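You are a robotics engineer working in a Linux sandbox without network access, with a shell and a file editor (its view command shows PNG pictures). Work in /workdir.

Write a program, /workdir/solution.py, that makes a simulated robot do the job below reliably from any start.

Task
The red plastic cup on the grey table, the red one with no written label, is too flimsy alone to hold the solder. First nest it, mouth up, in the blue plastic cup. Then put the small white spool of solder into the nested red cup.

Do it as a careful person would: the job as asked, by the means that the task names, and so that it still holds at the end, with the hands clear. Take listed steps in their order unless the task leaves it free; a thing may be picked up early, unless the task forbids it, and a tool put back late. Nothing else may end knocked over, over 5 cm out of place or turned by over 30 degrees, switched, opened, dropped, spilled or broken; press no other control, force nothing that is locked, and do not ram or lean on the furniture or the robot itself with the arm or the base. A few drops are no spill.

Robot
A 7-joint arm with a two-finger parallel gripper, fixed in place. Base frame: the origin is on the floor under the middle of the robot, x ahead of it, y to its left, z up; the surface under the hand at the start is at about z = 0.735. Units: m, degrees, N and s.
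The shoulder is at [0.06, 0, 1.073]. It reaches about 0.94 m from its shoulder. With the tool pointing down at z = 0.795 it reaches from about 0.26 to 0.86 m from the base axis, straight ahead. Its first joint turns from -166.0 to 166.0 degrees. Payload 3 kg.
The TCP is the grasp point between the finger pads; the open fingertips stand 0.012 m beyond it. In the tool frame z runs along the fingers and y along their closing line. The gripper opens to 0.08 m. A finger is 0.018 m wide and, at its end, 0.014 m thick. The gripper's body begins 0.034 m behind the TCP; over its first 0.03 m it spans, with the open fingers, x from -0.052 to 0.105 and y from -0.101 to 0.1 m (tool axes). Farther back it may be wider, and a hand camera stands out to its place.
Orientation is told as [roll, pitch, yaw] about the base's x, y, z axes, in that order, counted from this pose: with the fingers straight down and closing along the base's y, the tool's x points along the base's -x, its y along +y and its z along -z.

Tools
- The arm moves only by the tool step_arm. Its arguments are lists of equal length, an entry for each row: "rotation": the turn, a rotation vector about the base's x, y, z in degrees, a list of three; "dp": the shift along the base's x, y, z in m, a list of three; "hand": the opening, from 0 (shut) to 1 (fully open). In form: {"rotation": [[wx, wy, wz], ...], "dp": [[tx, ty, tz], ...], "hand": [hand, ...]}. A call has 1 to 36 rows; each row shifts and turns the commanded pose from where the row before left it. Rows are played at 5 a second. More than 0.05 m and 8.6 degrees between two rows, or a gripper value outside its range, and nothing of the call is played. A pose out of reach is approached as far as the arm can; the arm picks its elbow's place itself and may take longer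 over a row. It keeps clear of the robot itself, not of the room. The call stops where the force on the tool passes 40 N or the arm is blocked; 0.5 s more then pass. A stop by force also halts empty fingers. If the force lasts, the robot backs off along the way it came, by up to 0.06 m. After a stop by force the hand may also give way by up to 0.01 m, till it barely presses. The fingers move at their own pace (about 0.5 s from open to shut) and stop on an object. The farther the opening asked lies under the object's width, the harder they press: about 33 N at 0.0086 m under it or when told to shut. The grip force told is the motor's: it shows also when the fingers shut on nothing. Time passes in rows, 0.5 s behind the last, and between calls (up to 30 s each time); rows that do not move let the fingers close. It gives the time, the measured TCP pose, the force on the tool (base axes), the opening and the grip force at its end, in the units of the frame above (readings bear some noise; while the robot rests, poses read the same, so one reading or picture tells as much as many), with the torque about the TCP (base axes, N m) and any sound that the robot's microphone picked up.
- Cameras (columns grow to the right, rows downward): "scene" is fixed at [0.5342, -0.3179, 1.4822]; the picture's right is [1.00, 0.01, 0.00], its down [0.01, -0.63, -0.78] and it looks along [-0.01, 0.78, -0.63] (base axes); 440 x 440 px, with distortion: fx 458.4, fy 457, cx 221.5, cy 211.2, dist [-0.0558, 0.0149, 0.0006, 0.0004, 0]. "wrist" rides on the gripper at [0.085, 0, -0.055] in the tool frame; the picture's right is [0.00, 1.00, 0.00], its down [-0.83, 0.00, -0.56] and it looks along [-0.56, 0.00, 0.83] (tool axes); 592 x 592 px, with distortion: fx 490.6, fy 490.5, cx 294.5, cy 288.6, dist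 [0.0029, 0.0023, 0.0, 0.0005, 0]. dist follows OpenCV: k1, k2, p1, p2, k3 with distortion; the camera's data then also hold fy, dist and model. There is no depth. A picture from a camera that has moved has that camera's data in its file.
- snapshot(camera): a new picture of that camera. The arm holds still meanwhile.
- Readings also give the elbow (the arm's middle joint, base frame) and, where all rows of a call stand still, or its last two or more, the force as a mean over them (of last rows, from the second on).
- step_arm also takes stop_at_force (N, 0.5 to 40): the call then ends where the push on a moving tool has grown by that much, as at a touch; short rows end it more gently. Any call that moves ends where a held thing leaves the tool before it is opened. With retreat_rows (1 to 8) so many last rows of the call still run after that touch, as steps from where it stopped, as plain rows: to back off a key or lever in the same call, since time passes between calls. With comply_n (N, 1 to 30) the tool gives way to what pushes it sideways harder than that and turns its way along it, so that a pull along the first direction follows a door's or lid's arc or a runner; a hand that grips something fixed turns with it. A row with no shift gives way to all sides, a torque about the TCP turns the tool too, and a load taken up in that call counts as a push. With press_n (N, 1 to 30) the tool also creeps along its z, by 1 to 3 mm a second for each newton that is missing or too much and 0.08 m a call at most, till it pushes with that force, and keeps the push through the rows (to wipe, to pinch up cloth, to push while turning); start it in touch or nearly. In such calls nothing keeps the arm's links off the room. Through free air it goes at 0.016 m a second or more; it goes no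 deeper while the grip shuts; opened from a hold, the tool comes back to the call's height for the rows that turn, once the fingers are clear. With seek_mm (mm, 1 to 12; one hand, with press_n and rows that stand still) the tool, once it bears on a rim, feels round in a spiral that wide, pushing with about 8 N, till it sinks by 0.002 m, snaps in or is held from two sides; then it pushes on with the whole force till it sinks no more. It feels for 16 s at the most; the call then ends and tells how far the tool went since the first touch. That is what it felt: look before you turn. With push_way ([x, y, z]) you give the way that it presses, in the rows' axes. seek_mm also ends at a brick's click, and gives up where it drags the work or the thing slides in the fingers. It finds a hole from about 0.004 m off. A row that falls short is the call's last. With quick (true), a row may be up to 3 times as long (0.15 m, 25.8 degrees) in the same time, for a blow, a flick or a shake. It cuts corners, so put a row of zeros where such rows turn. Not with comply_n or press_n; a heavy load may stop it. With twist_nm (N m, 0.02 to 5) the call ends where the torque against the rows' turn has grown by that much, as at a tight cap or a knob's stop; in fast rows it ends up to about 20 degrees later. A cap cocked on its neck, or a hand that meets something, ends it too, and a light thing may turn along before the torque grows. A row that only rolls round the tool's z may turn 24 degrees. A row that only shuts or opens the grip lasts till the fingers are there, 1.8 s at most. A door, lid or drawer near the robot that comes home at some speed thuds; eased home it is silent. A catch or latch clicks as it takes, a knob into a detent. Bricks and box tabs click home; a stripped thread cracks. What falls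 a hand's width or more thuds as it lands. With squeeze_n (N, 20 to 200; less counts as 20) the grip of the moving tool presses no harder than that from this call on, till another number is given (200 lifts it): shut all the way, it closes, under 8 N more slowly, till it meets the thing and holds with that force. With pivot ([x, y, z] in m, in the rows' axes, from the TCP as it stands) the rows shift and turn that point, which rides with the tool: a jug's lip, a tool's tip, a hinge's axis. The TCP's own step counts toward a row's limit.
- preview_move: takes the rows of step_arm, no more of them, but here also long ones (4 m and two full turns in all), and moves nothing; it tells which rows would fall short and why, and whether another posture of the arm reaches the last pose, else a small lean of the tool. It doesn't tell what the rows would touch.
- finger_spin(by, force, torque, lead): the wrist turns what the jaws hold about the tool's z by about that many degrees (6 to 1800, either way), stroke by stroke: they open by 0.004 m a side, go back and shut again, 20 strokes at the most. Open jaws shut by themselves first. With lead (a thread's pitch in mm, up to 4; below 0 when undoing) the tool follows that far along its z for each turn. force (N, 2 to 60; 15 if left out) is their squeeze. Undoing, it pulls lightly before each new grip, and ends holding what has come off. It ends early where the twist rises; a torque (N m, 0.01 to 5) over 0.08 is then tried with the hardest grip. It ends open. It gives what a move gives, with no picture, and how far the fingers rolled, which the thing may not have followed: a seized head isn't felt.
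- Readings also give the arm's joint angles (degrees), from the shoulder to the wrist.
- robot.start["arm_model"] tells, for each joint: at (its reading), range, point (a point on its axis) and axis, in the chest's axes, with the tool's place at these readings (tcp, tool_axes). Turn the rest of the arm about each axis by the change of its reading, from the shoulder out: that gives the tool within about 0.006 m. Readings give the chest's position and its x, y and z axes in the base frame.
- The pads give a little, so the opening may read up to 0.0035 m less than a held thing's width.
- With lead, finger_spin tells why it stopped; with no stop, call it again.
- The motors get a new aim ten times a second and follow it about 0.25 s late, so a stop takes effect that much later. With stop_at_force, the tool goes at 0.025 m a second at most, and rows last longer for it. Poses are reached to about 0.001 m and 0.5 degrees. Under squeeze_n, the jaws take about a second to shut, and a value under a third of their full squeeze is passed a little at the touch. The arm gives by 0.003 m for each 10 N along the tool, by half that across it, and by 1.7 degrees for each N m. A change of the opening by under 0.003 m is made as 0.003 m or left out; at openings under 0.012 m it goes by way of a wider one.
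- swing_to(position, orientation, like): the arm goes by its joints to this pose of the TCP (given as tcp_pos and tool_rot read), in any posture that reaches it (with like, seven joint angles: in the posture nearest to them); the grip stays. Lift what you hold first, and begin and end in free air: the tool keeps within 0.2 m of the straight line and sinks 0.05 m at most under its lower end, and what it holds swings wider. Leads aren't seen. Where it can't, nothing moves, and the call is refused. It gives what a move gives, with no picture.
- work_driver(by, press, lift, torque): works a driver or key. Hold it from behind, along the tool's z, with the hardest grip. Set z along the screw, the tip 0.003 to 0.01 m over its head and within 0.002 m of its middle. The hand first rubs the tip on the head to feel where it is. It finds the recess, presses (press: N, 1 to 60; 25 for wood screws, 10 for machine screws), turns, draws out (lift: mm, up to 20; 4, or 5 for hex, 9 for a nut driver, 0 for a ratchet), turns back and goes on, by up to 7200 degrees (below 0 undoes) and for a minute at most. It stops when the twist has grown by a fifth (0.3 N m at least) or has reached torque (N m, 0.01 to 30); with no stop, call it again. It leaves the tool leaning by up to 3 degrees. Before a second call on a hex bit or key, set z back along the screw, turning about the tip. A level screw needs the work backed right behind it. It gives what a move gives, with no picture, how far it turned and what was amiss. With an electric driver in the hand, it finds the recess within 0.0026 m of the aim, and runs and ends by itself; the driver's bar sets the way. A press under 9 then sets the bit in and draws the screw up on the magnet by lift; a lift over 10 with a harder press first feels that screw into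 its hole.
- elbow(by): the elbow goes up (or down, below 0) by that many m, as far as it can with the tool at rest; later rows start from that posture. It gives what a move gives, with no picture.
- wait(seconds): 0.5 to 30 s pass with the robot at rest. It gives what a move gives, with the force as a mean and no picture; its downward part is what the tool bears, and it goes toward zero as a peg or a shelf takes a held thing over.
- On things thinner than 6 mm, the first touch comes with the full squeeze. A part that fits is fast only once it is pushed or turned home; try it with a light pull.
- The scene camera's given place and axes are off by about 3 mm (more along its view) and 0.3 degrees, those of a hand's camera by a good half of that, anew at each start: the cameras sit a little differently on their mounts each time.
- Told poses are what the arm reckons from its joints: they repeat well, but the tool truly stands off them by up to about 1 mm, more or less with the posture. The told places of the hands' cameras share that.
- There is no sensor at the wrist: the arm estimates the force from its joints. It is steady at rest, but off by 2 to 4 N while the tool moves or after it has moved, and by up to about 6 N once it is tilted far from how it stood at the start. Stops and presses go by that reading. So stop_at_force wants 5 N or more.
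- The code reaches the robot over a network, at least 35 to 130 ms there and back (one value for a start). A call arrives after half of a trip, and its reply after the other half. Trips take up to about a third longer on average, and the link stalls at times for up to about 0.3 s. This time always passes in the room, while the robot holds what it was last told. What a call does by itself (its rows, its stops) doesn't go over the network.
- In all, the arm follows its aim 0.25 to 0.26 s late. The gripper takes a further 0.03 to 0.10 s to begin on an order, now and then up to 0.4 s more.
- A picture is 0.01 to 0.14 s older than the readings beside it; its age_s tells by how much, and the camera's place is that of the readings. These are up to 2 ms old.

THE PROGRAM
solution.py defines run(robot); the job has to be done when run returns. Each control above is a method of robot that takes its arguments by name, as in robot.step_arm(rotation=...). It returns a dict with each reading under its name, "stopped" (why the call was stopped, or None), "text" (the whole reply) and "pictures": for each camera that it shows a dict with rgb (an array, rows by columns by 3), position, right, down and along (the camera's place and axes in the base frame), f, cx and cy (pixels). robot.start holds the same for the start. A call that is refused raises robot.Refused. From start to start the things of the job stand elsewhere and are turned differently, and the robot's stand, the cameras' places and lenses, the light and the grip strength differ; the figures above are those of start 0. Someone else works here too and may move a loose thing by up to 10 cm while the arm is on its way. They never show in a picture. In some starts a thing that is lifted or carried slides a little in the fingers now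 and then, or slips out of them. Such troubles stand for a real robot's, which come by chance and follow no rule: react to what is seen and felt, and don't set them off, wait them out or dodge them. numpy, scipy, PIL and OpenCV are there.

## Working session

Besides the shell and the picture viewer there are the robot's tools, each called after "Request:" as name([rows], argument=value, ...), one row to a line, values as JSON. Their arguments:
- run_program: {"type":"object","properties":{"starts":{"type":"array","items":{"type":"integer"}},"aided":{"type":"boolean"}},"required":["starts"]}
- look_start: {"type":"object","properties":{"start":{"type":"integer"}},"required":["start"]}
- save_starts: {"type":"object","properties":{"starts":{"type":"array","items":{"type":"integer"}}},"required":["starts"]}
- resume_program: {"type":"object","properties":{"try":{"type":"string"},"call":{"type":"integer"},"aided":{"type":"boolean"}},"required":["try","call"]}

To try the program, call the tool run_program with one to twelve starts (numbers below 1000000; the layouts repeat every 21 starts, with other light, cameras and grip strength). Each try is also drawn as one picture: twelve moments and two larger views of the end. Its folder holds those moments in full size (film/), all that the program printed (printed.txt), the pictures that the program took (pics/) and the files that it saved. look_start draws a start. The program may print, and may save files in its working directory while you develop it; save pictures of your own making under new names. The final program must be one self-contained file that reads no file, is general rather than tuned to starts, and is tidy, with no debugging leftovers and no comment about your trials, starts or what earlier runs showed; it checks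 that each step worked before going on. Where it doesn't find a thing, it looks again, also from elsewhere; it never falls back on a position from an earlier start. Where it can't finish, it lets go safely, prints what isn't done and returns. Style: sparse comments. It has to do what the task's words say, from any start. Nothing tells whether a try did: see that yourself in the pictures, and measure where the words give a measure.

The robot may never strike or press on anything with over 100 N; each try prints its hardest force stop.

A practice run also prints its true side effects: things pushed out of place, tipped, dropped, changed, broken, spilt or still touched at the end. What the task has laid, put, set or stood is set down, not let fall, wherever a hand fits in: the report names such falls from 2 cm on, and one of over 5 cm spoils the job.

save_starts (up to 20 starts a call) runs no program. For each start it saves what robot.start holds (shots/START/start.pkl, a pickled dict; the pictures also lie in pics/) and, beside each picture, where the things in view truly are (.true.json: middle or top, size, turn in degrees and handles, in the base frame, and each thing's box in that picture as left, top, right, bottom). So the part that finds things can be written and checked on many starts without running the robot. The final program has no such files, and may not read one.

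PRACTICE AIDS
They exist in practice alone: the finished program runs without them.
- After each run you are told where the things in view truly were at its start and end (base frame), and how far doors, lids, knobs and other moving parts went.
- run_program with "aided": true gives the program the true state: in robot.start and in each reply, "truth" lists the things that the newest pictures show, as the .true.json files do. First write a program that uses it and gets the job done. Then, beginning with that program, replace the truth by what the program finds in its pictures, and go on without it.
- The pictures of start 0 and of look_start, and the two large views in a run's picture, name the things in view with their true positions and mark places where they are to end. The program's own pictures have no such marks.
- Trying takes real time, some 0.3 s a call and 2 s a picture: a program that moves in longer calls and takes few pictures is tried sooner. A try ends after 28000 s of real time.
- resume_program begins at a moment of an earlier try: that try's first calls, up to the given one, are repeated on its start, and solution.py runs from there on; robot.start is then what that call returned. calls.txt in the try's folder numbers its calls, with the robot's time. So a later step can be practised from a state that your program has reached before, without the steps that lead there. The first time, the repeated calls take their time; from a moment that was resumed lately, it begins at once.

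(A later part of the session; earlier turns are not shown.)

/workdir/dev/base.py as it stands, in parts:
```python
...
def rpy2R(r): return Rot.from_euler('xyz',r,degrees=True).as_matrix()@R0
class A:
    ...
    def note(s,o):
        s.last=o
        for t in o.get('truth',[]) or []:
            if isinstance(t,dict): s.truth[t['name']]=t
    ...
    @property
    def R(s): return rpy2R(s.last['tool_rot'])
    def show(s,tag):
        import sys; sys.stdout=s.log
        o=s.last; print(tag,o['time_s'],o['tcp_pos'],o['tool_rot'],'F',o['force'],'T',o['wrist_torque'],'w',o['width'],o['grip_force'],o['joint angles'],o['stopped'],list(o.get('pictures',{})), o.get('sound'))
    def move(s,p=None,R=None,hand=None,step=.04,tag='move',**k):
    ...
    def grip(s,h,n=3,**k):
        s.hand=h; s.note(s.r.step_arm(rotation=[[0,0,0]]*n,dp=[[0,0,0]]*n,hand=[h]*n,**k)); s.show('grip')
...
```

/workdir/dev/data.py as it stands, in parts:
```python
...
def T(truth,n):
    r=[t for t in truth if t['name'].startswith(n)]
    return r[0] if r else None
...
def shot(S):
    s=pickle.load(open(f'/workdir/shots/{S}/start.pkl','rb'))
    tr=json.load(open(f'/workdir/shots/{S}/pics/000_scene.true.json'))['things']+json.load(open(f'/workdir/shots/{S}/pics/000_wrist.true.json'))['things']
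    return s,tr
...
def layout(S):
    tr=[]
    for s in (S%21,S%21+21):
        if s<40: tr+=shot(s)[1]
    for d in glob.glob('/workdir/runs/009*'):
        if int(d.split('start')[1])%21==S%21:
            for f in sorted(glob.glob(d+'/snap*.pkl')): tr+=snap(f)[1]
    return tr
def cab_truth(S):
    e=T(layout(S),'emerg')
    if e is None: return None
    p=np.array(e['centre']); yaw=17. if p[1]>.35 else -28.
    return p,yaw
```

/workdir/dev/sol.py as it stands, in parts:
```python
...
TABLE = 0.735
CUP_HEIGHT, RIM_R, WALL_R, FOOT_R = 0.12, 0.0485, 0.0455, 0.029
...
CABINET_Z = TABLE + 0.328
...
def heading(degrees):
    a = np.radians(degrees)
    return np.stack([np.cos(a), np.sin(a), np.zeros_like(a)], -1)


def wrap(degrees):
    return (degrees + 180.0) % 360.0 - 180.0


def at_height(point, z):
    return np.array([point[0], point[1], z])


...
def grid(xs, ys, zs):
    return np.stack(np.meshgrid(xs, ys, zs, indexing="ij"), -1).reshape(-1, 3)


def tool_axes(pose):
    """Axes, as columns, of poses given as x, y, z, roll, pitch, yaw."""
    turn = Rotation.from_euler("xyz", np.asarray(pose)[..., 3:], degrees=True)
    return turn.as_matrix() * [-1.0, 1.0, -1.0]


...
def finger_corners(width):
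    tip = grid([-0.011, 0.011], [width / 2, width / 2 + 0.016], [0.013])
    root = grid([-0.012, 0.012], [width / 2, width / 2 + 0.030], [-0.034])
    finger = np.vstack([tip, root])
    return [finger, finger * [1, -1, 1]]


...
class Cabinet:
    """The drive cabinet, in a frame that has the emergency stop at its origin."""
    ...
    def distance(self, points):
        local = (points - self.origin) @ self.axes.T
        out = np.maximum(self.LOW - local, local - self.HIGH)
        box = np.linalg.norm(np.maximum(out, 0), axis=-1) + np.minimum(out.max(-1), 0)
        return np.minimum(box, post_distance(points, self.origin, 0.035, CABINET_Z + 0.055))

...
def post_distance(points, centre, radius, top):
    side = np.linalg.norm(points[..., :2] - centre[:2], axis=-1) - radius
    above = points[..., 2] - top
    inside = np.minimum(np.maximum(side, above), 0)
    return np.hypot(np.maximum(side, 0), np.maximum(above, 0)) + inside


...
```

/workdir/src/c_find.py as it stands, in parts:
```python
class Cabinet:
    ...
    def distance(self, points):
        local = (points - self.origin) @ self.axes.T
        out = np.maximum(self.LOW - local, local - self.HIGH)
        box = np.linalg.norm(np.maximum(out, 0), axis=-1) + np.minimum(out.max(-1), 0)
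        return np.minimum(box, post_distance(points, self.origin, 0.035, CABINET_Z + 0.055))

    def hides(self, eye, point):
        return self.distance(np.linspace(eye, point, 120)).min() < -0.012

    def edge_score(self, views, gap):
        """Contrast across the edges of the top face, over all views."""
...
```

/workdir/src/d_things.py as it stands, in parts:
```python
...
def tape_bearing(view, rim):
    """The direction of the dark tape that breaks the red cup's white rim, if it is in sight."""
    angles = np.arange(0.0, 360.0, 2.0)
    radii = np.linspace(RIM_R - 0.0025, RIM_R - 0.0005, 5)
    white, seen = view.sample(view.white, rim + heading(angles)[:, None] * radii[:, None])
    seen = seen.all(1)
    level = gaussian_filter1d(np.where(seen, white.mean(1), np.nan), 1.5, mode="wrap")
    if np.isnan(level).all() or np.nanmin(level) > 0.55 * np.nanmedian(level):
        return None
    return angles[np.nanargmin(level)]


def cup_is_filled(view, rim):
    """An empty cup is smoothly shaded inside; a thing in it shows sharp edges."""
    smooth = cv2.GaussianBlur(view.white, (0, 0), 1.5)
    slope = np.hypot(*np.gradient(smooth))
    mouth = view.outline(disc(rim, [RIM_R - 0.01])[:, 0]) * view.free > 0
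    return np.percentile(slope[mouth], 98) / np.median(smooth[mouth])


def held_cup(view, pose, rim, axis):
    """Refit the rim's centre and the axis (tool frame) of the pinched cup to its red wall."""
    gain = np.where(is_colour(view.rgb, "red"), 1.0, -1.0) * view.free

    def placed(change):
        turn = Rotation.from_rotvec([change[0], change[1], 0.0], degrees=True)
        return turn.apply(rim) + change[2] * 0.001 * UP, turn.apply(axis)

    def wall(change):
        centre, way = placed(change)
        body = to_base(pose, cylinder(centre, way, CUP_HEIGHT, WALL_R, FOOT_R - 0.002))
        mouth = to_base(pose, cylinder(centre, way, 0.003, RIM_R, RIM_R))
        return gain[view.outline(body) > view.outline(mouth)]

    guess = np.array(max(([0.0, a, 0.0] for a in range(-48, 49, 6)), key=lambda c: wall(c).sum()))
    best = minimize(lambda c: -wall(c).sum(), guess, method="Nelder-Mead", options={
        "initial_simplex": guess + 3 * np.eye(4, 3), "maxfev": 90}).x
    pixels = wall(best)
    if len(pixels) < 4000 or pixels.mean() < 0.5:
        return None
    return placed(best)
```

```bash
cd /workdir && python3 - <<'E'
p='src/d_things.py'; s=open(p).read()
s=s.replace("return np.percentile(slope[mouth], 98) / np.median(smooth[mouth])","return mouth.sum() > 2000 and np.percentile(slope[mouth], 98) > 0.06 * np.median(smooth[mouth])")
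s=s.replace("0.55 * np.nanmedian","0.7 * np.nanmedian").replace("CUP_HEIGHT, WALL_R, FOOT_R - 0.002))","CUP_HEIGHT - 0.002, WALL_R, FOOT_R))")
s=s.replace("    return placed(best)\n","    return placed(np.where(abs(best) > [5.0, 3.0, 6.0], best, 0.0))\n")
open(p,'w').write(s)
E
cat > src/e_arm.py <<'E'


def box_points(low, high, pitch=0.025):
    ticks = [np.linspace(a, b, int(np.ceil((b - a) / pitch)) + 1) for a, b in zip(low, high)]
    points = grid(*ticks)
    return points[(np.isclose(points, low) | np.isclose(points, high)).any(1)]


HAND = np.vstack([box_points([-0.052, -0.102, -0.125], [0.036, 0.102, -0.034]),
                  box_points([0.036, -0.035, -0.115], [0.112, 0.035, -0.034])])


class Arm:
    """Kinematics of the arm, and its body as points and spheres."""

    def __init__(self, start):
        model = start["arm_model"]
        origin, chest = np.array(start["chest position"]), np.array(start["chest axes"])
        self.rest, self.limits = np.array(model["at"]), np.array(model["range"])
        self.axes = np.array(model["axis"]) @ chest
        self.axes /= np.linalg.norm(self.axes, axis=1, keepdims=True)
        self.points = origin + np.array(model["point"]) @ chest
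        self.tcp = origin + np.array(model["tcp"]) @ chest
        self.tool = (np.array(model["tool_axes"]) @ chest).T
        self.shoulder = self.points[0]

    def azimuth(self, point):
        way = np.asarray(point)[..., :2] - self.shoulder[:2]
        return np.degrees(np.arctan2(way[..., 1], way[..., 0]))

    def polar(self, azimuth, radius, z):
        return at_height(self.shoulder + radius * heading(azimuth), z)

    def forward(self, joints):
        turn, shift = np.tile(np.eye(3), (len(joints), 1, 1)), np.zeros((len(joints), 3))
        axes, points = [], []
        for axis, point, angle in zip(self.axes, self.points, (joints - self.rest).T):
            axes.append(turn @ axis)
            points.append(turn @ point + shift)
            turn = turn @ Rotation.from_rotvec(np.outer(angle, axis), degrees=True).as_matrix()
            shift = points[-1] - turn @ point
        return turn @ self.tcp + shift, turn @ self.tool, np.stack(axes, 1), np.stack(points, 1)

    def solve(self, poses, swivel=0.0):
        """Joint angles with the third joint at `swivel`, and whether they reach each pose."""
        azimuth, goal = self.azimuth(poses), tool_axes(poses)
        joints = np.tile([0.0, 15.0, swivel, 100.0, 0.0, 65.0, 0.0], (len(poses), 1))
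        joints[:, 0], joints[:, 6] = azimuth - swivel, azimuth - poses[:, 5]
        moving = [0, 1, 3, 4, 5, 6]
        for _ in range(14):
            tcp, tool, axes, points = self.forward(joints)
            turn = Rotation.from_matrix(goal @ tool.transpose(0, 2, 1)).as_rotvec()
            error = np.hstack([poses[:, :3] - tcp, 0.3 * turn])
            rates = np.dstack([np.cross(axes, tcp[:, None] - points), 0.3 * axes])[:, moving]
            normal = rates @ rates.transpose(0, 2, 1) + 1e-4 * np.eye(6)
            step = np.degrees(np.linalg.solve(normal, rates @ error[..., None])[..., 0])
            joints[:, moving] += step / np.maximum(abs(step).max(1, keepdims=True) / 25, 1)
        inside = (joints > self.limits[:, 0] + 6) & (joints < self.limits[:, 1] - 6)
        return joints, inside.all(1) & (abs(error).max(1) < 0.001) & (joints[:, 3] > 36)

    def clearance(self, poses, carried, distance, swivels=(0.0,)):
        """The least gap to the obstacles at each pose; -1 where the pose is out of reach."""
        turn = tool_axes(poses).transpose(0, 2, 1)
        hand = poses[:, None, :3] + HAND @ turn
        gap = np.minimum(distance(hand).min(1), hand[..., 2].min(1) - TABLE)
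        gap = np.minimum(gap, distance(poses[:, None, :3] + carried @ turn).min(1))
        for swivel in swivels:
            joints, reached = self.solve(poses, swivel)
            _, _, axes, points = self.forward(joints)
            elbow, wrist, flange = points[:, 3], points[:, 5], points[:, 6]
            forearm, sideways, down = axes[:, 4], axes[:, 5], axes[:, 6]
            spheres = [(flange - s * down, 0.052) for s in (0.0, 0.04, 0.08, 0.12, 0.15)]
            spheres += [(wrist, 0.06), (elbow + 0.06 * axes[:, 3], 0.07),
                        (elbow - 0.06 * axes[:, 3], 0.07)]
            spheres += [(wrist + 0.082 * sideways - s * forearm, r)
                        for s, r in ((0.0, 0.058), (0.06, 0.045), (0.12, 0.04), (0.18, 0.04))]
            spheres += [(wrist - s * forearm, 0.062) for s in (0.18, 0.24, 0.3)]
            centres, radii = zip(*spheres)
            body = (distance(np.stack(centres, 1)) - radii).min(1)
            gap = np.where(reached, np.minimum(gap, body), -1.0)
        return gap


def between(a, b, step, turn):
    """Evenly spaced poses from a (left out) to b."""
    count = max(np.linalg.norm(b[:3] - a[:3]) / step, np.linalg.norm(b[3:] - a[3:]) / turn, 1)
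    return np.linspace(a, b, int(np.ceil(count)) + 1)[1:]


def raised(pose, z):
    pose = np.array(pose)
    pose[..., 2] = z
    return pose
E
cd dev && cat > t9.py <<'E'
from data import *
import time
s,_=shot(0); arm=Arm(s)
ES={3:(.445,.634),7:(.51,.625),16:(.768,.115),17:(.804,.079),19:(.512,.575),20:(.733,.15),3:(.462,.625)}
for S in range(21):
    tr=layout(S); ct=cab_truth(S) or (np.array(ES[S]),17. if ES[S][1]>.35 else -28.)
    cab=Cabinet(ct[0][0],ct[0][1],ct[1]); red,blue,sp=[np.array(T(tr,n)['centre']) for n in('tape','blue','sold')]
    t0=time.time()
    yaws=arm.azimuth(sp)+np.arange(-100,191,10.)
    dist=lambda P:np.minimum(cab.distance(P),post_distance(P,blue,RIM_R+.008,.885))
    out=''
    for pitch in (0,-15,15):
        poses=np.array([[*sp[:2],.755,0,pitch,y] for y in yaws])
        g=np.min([arm.clearance(raised(poses,z),np.vstack(finger_corners(.08)),dist,(-12.,12.)) for z in(.755,.83,.93)],0)
        out+=' p%d %.0f@%d n%d'%(pitch,g.max()*1e3,yaws[g.argmax()]-arm.azimuth(sp),(g>.015).sum())
    yaws=arm.azimuth(red)+np.arange(-100,191,10.)
    dist=lambda P:np.minimum(cab.distance(P),post_distance(P,blue,RIM_R,.856))
    tab=T(tr,'tape')['yaw']+201
    for side in(1,-1):
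        poses=np.array([[*(red+side*WALL_R*heading(y+90))[:2],.844,-8*side,0,y] for y in yaws])
        g=np.min([arm.clearance(raised(poses,z),np.vstack(finger_corners(.032)),dist,(-12.,12.)) for z in(.844,.92,.99)],0)
        g[abs(wrap(yaws+90*side-tab))<45]=-1
        out+=' | s%d %.0f@%d n%d'%(side,g.max()*1e3,yaws[g.argmax()]-arm.azimuth(red),(g>.025).sum())
    print(S,'sp gap %.3f red gap %.3f'%(cab.distance(sp),cab.distance(red)),out,'%.2fs'%(time.time()-t0))
E
python3 t9.py
```

```text
0 sp gap 0.164 red gap 0.095  p0 54@-90 n30 p-15 24@-60 n26 p15 39@-70 n28 | s1 38@-40 n4 | s-1 40@-50 n5 0.17s
1 sp gap 0.238 red gap 0.095  p0 18@100 n2 p-15 24@90 n6 p15 -1@-30 n0 | s1 41@-50 n3 | s-1 37@-60 n4 0.17s
2 sp gap 0.140 red gap 0.095  p0 54@-50 n28 p-15 24@-60 n18 p15 39@100 n24 | s1 37@-40 n4 | s-1 41@-50 n4 0.17s
3 sp gap 0.249 red gap 0.095  p0 54@30 n30 p-15 24@-60 n26 p15 39@-100 n27 | s1 41@-50 n3 | s-1 37@-60 n4 0.17s
4 sp gap 0.062 red gap 0.095  p0 10@20 n0 p-15 22@30 n5 p15 9@150 n0 | s1 42@-50 n3 | s-1 21@170 n0 0.17s
5 sp gap 0.120 red gap 0.095  p0 19@100 n10 p-15 20@120 n5 p15 15@0 n2 | s1 41@-50 n3 | s-1 37@-60 n4 0.17s
6 sp gap 0.073 red gap 0.095  p0 21@30 n4 p-15 24@10 n7 p15 15@160 n0 | s1 43@-50 n3 | s-1 43@-50 n3 0.17s
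7 sp gap 0.077 red gap 0.093  p0 -5@40 n0 p-15 0@40 n0 p15 -16@-70 n0 | s1 39@-50 n3 | s-1 40@-50 n3 0.18s
8 sp gap 0.074 red gap 0.095  p0 2@50 n0 p-15 -10@20 n0 p15 -23@-80 n0 | s1 40@-50 n4 | s-1 38@-60 n5 0.17s
9 sp gap 0.221 red gap 0.259  p0 54@-90 n28 p-15 24@-30 n22 p15 39@-100 n25 | s1 128@-90 n23 | s-1 128@110 n21 0.17s
10 sp gap 0.178 red gap 0.095  p0 54@-90 n28 p-15 24@-50 n22 p15 39@-100 n27 | s1 43@-50 n3 | s-1 43@-50 n3 0.17s
11 sp gap 0.209 red gap 0.095  p0 54@-90 n28 p-15 24@-60 n21 p15 39@-100 n26 | s1 37@-40 n4 | s-1 41@-50 n4 0.17s
12 sp gap 0.078 red gap 0.095  p0 26@39 n6 p-15 24@0 n7 p15 16@160 n1 | s1 41@-50 n3 | s-1 25@-80 n1 0.17s
13 sp gap 0.111 red gap 0.095  p0 54@9 n13 p-15 24@-30 n13 p15 39@150 n5 | s1 24@-20 n0 | s-1 38@-60 n5 0.17s
14 sp gap 0.257 red gap 0.095  p0 54@-90 n28 p-15 24@-40 n20 p15 39@-100 n26 | s1 43@-50 n3 | s-1 43@-50 n3 0.17s
15 sp gap 0.064 red gap 0.255  p0 12@60 n0 p-15 17@40 n2 p15 -5@170 n0 | s1 128@-90 n20 | s-1 128@-60 n26 0.18s
16 sp gap 0.147 red gap 0.239  p0 54@-60 n28 p-15 24@-50 n17 p15 39@50 n27 | s1 125@-90 n20 | s-1 128@120 n21 0.17s
17 sp gap 0.280 red gap 0.095  p0 54@-90 n28 p-15 24@-40 n19 p15 39@-100 n26 | s1 38@-40 n4 | s-1 40@-50 n5 0.17s
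18 sp gap 0.302 red gap 0.095  p0 29@59 n14 p-15 24@50 n12 p15 36@-40 n14 | s1 40@-50 n4 | s-1 42@-50 n3 0.17s
19 sp gap 0.132 red gap 0.095  p0 54@-40 n28 p-15 24@-50 n17 p15 39@120 n23 | s1 37@-40 n4 | s-1 41@-50 n4 0.17s
20 sp gap 0.059 red gap 0.095  p0 7@30 n0 p-15 17@50 n3 p15 -3@160 n0 | s1 40@-50 n4 | s-1 38@-60 n5 0.17s
```

```bash
cd /workdir && python3 - <<'E'
p='src/c_find.py'; s=open(p).read()
a=s.index('    LOW = '); b=s.index('    def __init__')
s=s[:a]+'''    BOXES = np.array([[[-0.036, -0.064, 0.0], [0.17, 0.313, CABINET_Z + 0.003]],
                      [[-0.03, -0.078, 0.0], [0.018, -0.06, TABLE + 0.137]]])  # body, buttons

'''+s[b:]
a=s.index('        local = (points - self.origin) @ self.axes.T\n        out'); b=s.index('    def hides')
s=s[:a]+'''        local = (points - self.origin) @ self.axes.T
        gap = post_distance(points, self.origin, 0.035, CABINET_Z + 0.055)
        for low, high in self.BOXES:
            out = np.maximum(low - local, local - high)
            box = np.linalg.norm(np.maximum(out, 0), axis=-1) + np.minimum(out.max(-1), 0)
            gap = np.minimum(gap, box)
        return gap

'''+s[b:]
s=s.replace('''        gap = post_distance(points, self.origin, 0.035, CABINET_Z + 0.055)
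''','''        button = local - [0.0, 0.0, CABINET_Z + 0.02]
        gap = np.linalg.norm(button, axis=-1) - 0.04
''')
open(p,'w').write(s)
E
cd dev && cat > t9.py <<'E'
from data import *
s,_=shot(0); arm=Arm(s)
ES={7:(.51,.625),16:(.768,.115),17:(.804,.079),19:(.512,.575),20:(.733,.15),3:(.462,.625)}
for S in (1,4,5,6,7,8,12,15,20):
    tr=layout(S); ct=cab_truth(S) or (np.array(ES[S]),17. if ES[S][1]>.35 else -28.)
    cab=Cabinet(ct[0][0],ct[0][1],ct[1]); red,blue,sp=[np.array(T(tr,n)['centre']) for n in('tape','blue','sold')]
    print(S,'spool in cab',((sp-cab.origin)@cab.axes.T).round(3))
    yaws=arm.azimuth(sp)+np.arange(-100,191,5.)
    dist=lambda P:np.minimum(cab.distance(P),post_distance(P,blue,RIM_R+.008,.885))
    for pitch in (0,-10,-18,10,18):
        out='   p%3d'%pitch
        for sw in (-30.,-15.,0.,15.,30.):
            poses=np.array([[*sp[:2],.755,0,pitch,y] for y in yaws])
            g=np.min([arm.clearance(raised(poses,z),np.vstack(finger_corners(.08)),dist,(sw,)) for z in(.755,.83,.93)],0)
            out+='  %3.0f@%4d'%(g.max()*1e3,yaws[g.argmax()]-arm.azimuth(sp))
        print(out)
E
python3 t9.py
```

```text
1 spool in cab [-0.28   0.045  0.75 ]
   p  0   19@ 105   19@ 105   19@ 105   19@ 105   19@ 105
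   p-10   26@ 105   26@ 105   26@ 105   26@ 105   26@ 105
   p-18   18@  80   18@  80   18@  80   18@  80   18@  80
   p 10   -1@ -30   -1@ -30   -1@ -30   -1@ -30   -1@ -30
   p 18    1@ -25    1@ -25    1@ -25    1@ -25    1@ -25
4 spool in cab [-0.075 -0.129  0.75 ]
   p  0   16@  10   16@  10   16@  10   16@  10   16@  10
   p-10   25@  15   24@  15   22@  25   25@  15   25@  15
   p-18   18@  10   18@  10   18@ -15   18@ -15   18@ -15
   p 10    3@ 155   -1@ 155   12@ 150   12@ 150   12@ 150
   p 18   -7@ -95   12@ 150   12@ 150   12@ 150   12@ 150
5 spool in cab [-0.157 -0.108  0.75 ]
   p  0   20@  75   19@  75   21@  25   30@ -10   42@ 115
   p-10   32@ 120   32@ 120   32@ 120   32@ 120   32@ 120
   p-18   18@  25   18@  25   18@  25   18@  30   18@  20
   p 10   35@ -10   35@ -10   35@ -10   35@ -10   43@ 110
   p 18   22@-100   27@ 140   29@ 130   30@ 110   30@ 110
6 spool in cab [-0.072 -0.143  0.75 ]
   p  0   25@  25   25@  25   25@  25   25@  25   25@  25
   p-10   33@  25   33@  25   33@  25   33@  25   33@  25
   p-18   18@ -15   18@ -15   18@ -15   18@ -15   18@ -15
   p 10   14@ 155   14@ 155   14@ 155   14@ 155   14@ 155
   p 18   20@ 155   20@ 155   20@ 155   20@ 155   20@ 155
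7 spool in cab [ 0.021 -0.153  0.75 ]
   p  0  -13@ -75    3@  45   21@  65   23@  65   23@  65
   p-10   -6@  35    8@  45   24@  60   30@  70   30@  70
   p-18    1@  80    9@  40   18@  50   18@  50   18@  50
   p 10   -6@  75   -6@  50   -6@  50   -6@  50   -6@  50
   p 18   -7@ -75   -6@ -65   -6@ -65   -6@ -65   -6@ -65
8 spool in cab [ 0.013 -0.15   0.75 ]
   p  0  -11@ -80    8@  50   19@  60   19@  60   19@  60
   p-10  -10@  15    2@  30   20@  55   26@  60   26@  60
   p-18  -11@  75   -5@  80    7@  35   18@  45   18@  45
   p 10   -8@  45   -8@  45   -8@  45   -8@  45   -8@  45
   p 18  -14@ -85   -9@ -75   -7@ -70   -5@ 190   -5@ 190
12 spool in cab [-0.07  -0.149  0.75 ]
   p  0   29@  24   29@  24   29@  24   29@  24   29@  24
   p-10   34@  14   34@  14   34@  14   34@  14   34@  14
   p-18   18@ -15   18@ -15   18@ -15   18@ -15   18@ -15
   p 10   16@ 155   16@ 155   16@ 155   16@ 155   16@ 155
   p 18   15@ 155   22@ 155   22@ 155   22@ 155   22@ 155
15 spool in cab [-0.036 -0.14   0.75 ]
   p  0   11@  35   11@  35   11@  35   11@  35   11@  35
   p-10   18@  50   19@  55   19@  55   19@  55   19@  55
   p-18   16@  30   18@  35   18@  35   18@  35   18@  35
   p 10    1@ -90    1@ -90    1@ -90    1@ -90    1@ -90
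   p 18   -8@ 160    1@ -90    2@ 170    2@ 170    2@ 170
20 spool in cab [-0.046 -0.135  0.75 ]
   p  0    8@  20    8@  20    8@  20    8@  20    8@  20
   p-10   17@  40   17@  40   17@  40   17@  40   17@  40
   p-18   18@  20   18@  20   18@  20   18@  25   18@  20
   p 10   -0@ 165   -0@ 165   -0@ 165   -0@ 165   -0@ 165
   p 18   -2@ 155    2@-100    5@ 160    5@ 160    5@ 160
```

```bash
cd /workdir && cat dev/base.py > solution.py && cat >> solution.py <<'E'
def run(robot):
    a=A(robot)
    a.move([a.p[0],a.p[1],1.25])
    def swing(p,rot,like):
        try:
            a.note(robot.swing_to(position=list(p),orientation=list(rot),like=like)); a.show('swing'); print(a.last['text'][:300].replace('\n','|'))
        except robot.Refused as e: print('refused',e)
    def elbow(b):
        try:
            a.note(robot.elbow(by=b)); a.show('elbow'); print(a.last['text'][:200].replace('\n','|'))
        except robot.Refused as e: print('refused',e)
    for t in (30,55,80,105):
        swing([.06+.36*np.cos(np.radians(t)),.36*np.sin(np.radians(t)),1.38],[0,0,t],[t,-27,0,99,0,108,0])
    P=lambda t,r,z:[.06+r*np.cos(np.radians(t)),r*np.sin(np.radians(t)),z]
    a.move(P(85,.6,1.0),rpy2R([0,0,85]),step=.03)
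    elbow(.2)
    a.move(P(45,.45,1.0),rpy2R([0,0,85]),step=.03)
    a.move(P(25,.68,1.0),rpy2R([0,-10,85]),step=.03)
    elbow(.2)
    elbow(.2)
    q=list(a.last['joint angles']); q[0]-=15; q[2]+=20; q[4]-=12
    swing(a.p,a.last['tool_rot'],q)
    a.move(P(25,.68,.9),step=.03)
    a.move(P(25,.68,.8),step=.02)
    a.grip(1,10)
    a.move(P(25,.68,1.0),step=.02)
    elbow(.2)
    print(robot.preview_move(rotation=[[0,0,0]],dp=[[0,0,-.1]],hand=[1]))
E
```

```text
(no output)
```

Request:
run_program(starts=[7], aided=true)

```text
start 7: the program ran to its end; ended at 28 s after 18 calls; force stops 0; side effects: none; picture: runs/010_start7/film.png
truly, at the start (base frame, m): taped plastic cup middle [0.356, 0.666, 0.795], turned 0.0 degrees; blue plastic cup middle [0.095, 0.697, 0.795], turned 1.0 degrees; solder spool middle [0.575, 0.485, 0.75], turned -176.0 degrees
truly, at the end (base frame, m): taped plastic cup middle [0.356, 0.666, 0.795], turned 0.0 degrees; blue plastic cup middle [0.095, 0.697, 0.795], turned 1.0 degrees; solder spool middle [0.575, 0.485, 0.75], turned -176.0 degrees; emergency stop button middle [0.512, 0.625, 1.09], slid to 0.0 (shut 0.0, open 0.008); cabinet mains switch middle [0.527, 0.559, 0.762], turned to 10.0 degrees (shut -10.0, open 10.0)
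truly, parts that move: carton lid turns from 0 (shut) to 150 (open) degrees: -0 at the start, -0 to -0 on the way, -0 at the end; emergency stop button slides from 0 (shut) to 8 (open) mm: 0 at the start, 0 to 0 on the way, 0 at the end; cabinet mains switch turns from -10 (shut) to 10 (open) degrees: 10 at the start, 10 to 10 on the way, 10 at the end
```

```bash
cd /workdir && cat runs/010*/log.txt | sed -E "s/F \[[^]]*\] T \[[^]]*\] //" | cut -c1-330
```

```text
move 1.1 [0.3831, 0.1484, 1.2505] [0.0, -0.1, 0.0] w 0.08 0.0 [21.4, -35.8, 2.3, 126.2, 1.3, 89.5, 23.2] None [] None
swing 2.7 [0.3718, 0.1804, 1.3799] [-0.1, -0.2, 29.9] w 0.08 0.0 [28.5, -27.0, 1.0, 99.4, 0.4, 107.4, -0.4] None [] None
time_s: 2.7|tcp_pos: [0.3718, 0.1804, 1.3799]|tool_rot: [-0.1, -0.2, 29.9]|force: [-1.8, -1.3, -0.4]|wrist_torque: [0.11, -0.1, -0.01]|width: 0.08|grip_force: 0.0|joint angles: [28.5, -27.0, 1.0, 99.4, 0.4, 107.4, -0.4]|elbow: [-0.002, -0.032, 1.3919]|chest position: [0.0001, 0.0001, 1.0731]|chest a
swing 4.2 [0.2666, 0.2951, 1.3802] [-0.1, 0.2, 54.8] w 0.08 0.0 [54.4, -26.7, 0.4, 99.1, 0.1, 107.8, 0.0] None [] None
time_s: 4.2|tcp_pos: [0.2666, 0.2951, 1.3802]|tool_rot: [-0.1, 0.2, 54.8]|force: [1.1, -2.4, -1.2]|wrist_torque: [0.31, 0.21, 0.0]|width: 0.08|grip_force: 0.0|joint angles: [54.4, -26.7, 0.4, 99.1, 0.1, 107.8, 0.0]|elbow: [0.0199, -0.055, 1.3918]|chest position: [0.0001, 0.0001, 1.0731]|chest axes: 
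swing 5.7 [0.1224, 0.3546, 1.3798] [0.0, 0.1, 79.9] w 0.08 0.1 [76.9, -26.8, 2.0, 99.2, 0.9, 107.7, -0.9] None [] None
time_s: 5.7|tcp_pos: [0.1224, 0.3546, 1.3798]|tool_rot: [0.0, 0.1, 79.9]|force: [1.3, 0.3, -0.4]|wrist_torque: [-0.02, 0.25, -0.01]|width: 0.08|grip_force: 0.1|joint angles: [76.9, -26.8, 2.0, 99.2, 0.9, 107.7, -0.9]|elbow: [0.042, -0.0662, 1.3919]|chest position: [0.0001, 0.0001, 1.0731]|chest axes
refused it found no way there; nothing moved
move 9.6 [0.1125, 0.5978, 1.0014] [0.0, -0.2, 85.1] w 0.08 0.0 [79.8, 12.8, 5.4, 112.6, -1.5, 54.4, 0.9] None [] None
elbow 10.4 [0.1128, 0.5976, 1.0006] [0.0, -0.3, 85.0] w 0.08 0.1 [79.8, 12.8, 5.4, 112.7, -1.5, 54.2, 0.9] None [] None
time_s: 10.4|tcp_pos: [0.1128, 0.5976, 1.0006]|tool_rot: [0.0, -0.3, 85.0]|force: [0.9, -0.3, -0.7]|wrist_torque: [0.03, 0.23, 0.08]|width: 0.08|grip_force: 0.1|joint angles: [79.8, 12.8, 5.4, 112.7, 
move 13.6 [0.3785, 0.3181, 1.0015] [-0.1, 0.0, 85.2] w 0.08 0.1 [57.2, -11.6, -12.1, 142.5, -3.4, 48.8, -37.6] None [] None
move 16.1 [0.6763, 0.2867, 0.9989] [0.3, -10.1, 84.9] w 0.08 0.0 [41.4, 25.8, -21.3, 96.6, 22.0, 56.5, -74.4] None [] None
elbow 17.0 [0.6759, 0.287, 0.9987] [0.1, -10.1, 84.9] w 0.08 0.1 [41.5, 25.7, -21.3, 96.9, 22.0, 56.2, -74.3] None [] None
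time_s: 17.0|tcp_pos: [0.6759, 0.287, 0.9987]|tool_rot: [0.1, -10.1, 84.9]|force: [0.5, 1.1, -2.1]|wrist_torque: [-0.22, 0.06, -0.07]|width: 0.08|grip_force: 0.1|joint angles: [41.5, 25.7, -21.3, 96.9
elbow 17.9 [0.6758, 0.287, 0.9987] [0.1, -10.1, 84.9] w 0.08 0.1 [41.5, 25.7, -21.3, 96.9, 22.0, 56.2, -74.3] None [] None
time_s: 17.9|tcp_pos: [0.6758, 0.287, 0.9987]|tool_rot: [0.1, -10.1, 84.9]|force: [0.5, 1.2, -2.1]|wrist_torque: [-0.23, 0.07, -0.07]|width: 0.08|grip_force: 0.1|joint angles: [41.5, 25.7, -21.3, 96.9
swing 19.1 [0.6759, 0.2869, 0.9992] [0.1, -10.1, 84.9] w 0.08 0.0 [28.0, 24.2, -5.7, 97.3, 13.9, 54.6, -69.6] None [] None
time_s: 19.1|tcp_pos: [0.6759, 0.2869, 0.9992]|tool_rot: [0.1, -10.1, 84.9]|force: [-0.1, 0.0, -0.9]|wrist_torque: [-0.12, 0.11, -0.04]|width: 0.08|grip_force: 0.0|joint angles: [28.0, 24.2, -5.7, 97.3, 13.9, 54.6, -69.6]|elbow: [0.244, 0.0889, 1.3281]|chest position: [0.0001, 0.0001, 1.0731]|chest 
move 20.5 [0.6757, 0.2871, 0.8996] [0.1, -10.1, 84.9] w 0.08 0.2 [26.8, 32.0, -3.7, 100.5, 15.8, 43.8, -72.2] None [] None
move 22.1 [0.6768, 0.288, 0.8005] [0.1, -10.2, 84.8] w 0.08 0.1 [26.4, 42.7, -2.6, 98.8, 18.8, 35.0, -75.4] None [] None
grip 24.6 [0.677, 0.288, 0.7997] [0.1, -10.1, 84.9] w 0.08 0.0 [26.4, 42.7, -2.6, 98.9, 18.8, 34.9, -75.5] None [] None
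move 27.4 [0.6757, 0.2868, 0.9998] [0.1, -10.1, 84.9] w 0.08 0.0 [26.5, 24.1, -4.0, 97.4, 13.0, 54.6, -69.1] None [] None
elbow 28.3 [0.6758, 0.2867, 1.0001] [0.1, -10.1, 84.9] w 0.08 0.1 [26.5, 24.1, -4.0, 97.4, 13.0, 54.6, -69.1] None [] None
time_s: 28.3|tcp_pos: [0.6758, 0.2867, 1.0001]|tool_rot: [0.1, -10.1, 84.9]|force: [0.1, 1.4, 0.2]|wrist_torque: [-0.08, -0.02, 0.05]|width: 0.08|grip_force: 0.1|joint angles: [26.5, 24.1, -4.0, 97.4,
{'stopped': None, 'text': 'every row is in reach', 'every row is in reach': '', 'truth': [{'name': 'taped plastic cup', 'centre': [0.356, 0.666, 0.795], 'size': [0.104, 0.097, 0.12], 'yaw': 0.0, 'tilt': 0, 'foot_top_z': [0.735, 0.855]}, {'name': 'blue plastic cup', 'centre': [0.095, 0.697, 0.795], 'size': [0.099, 0.097, 0.12], '
```

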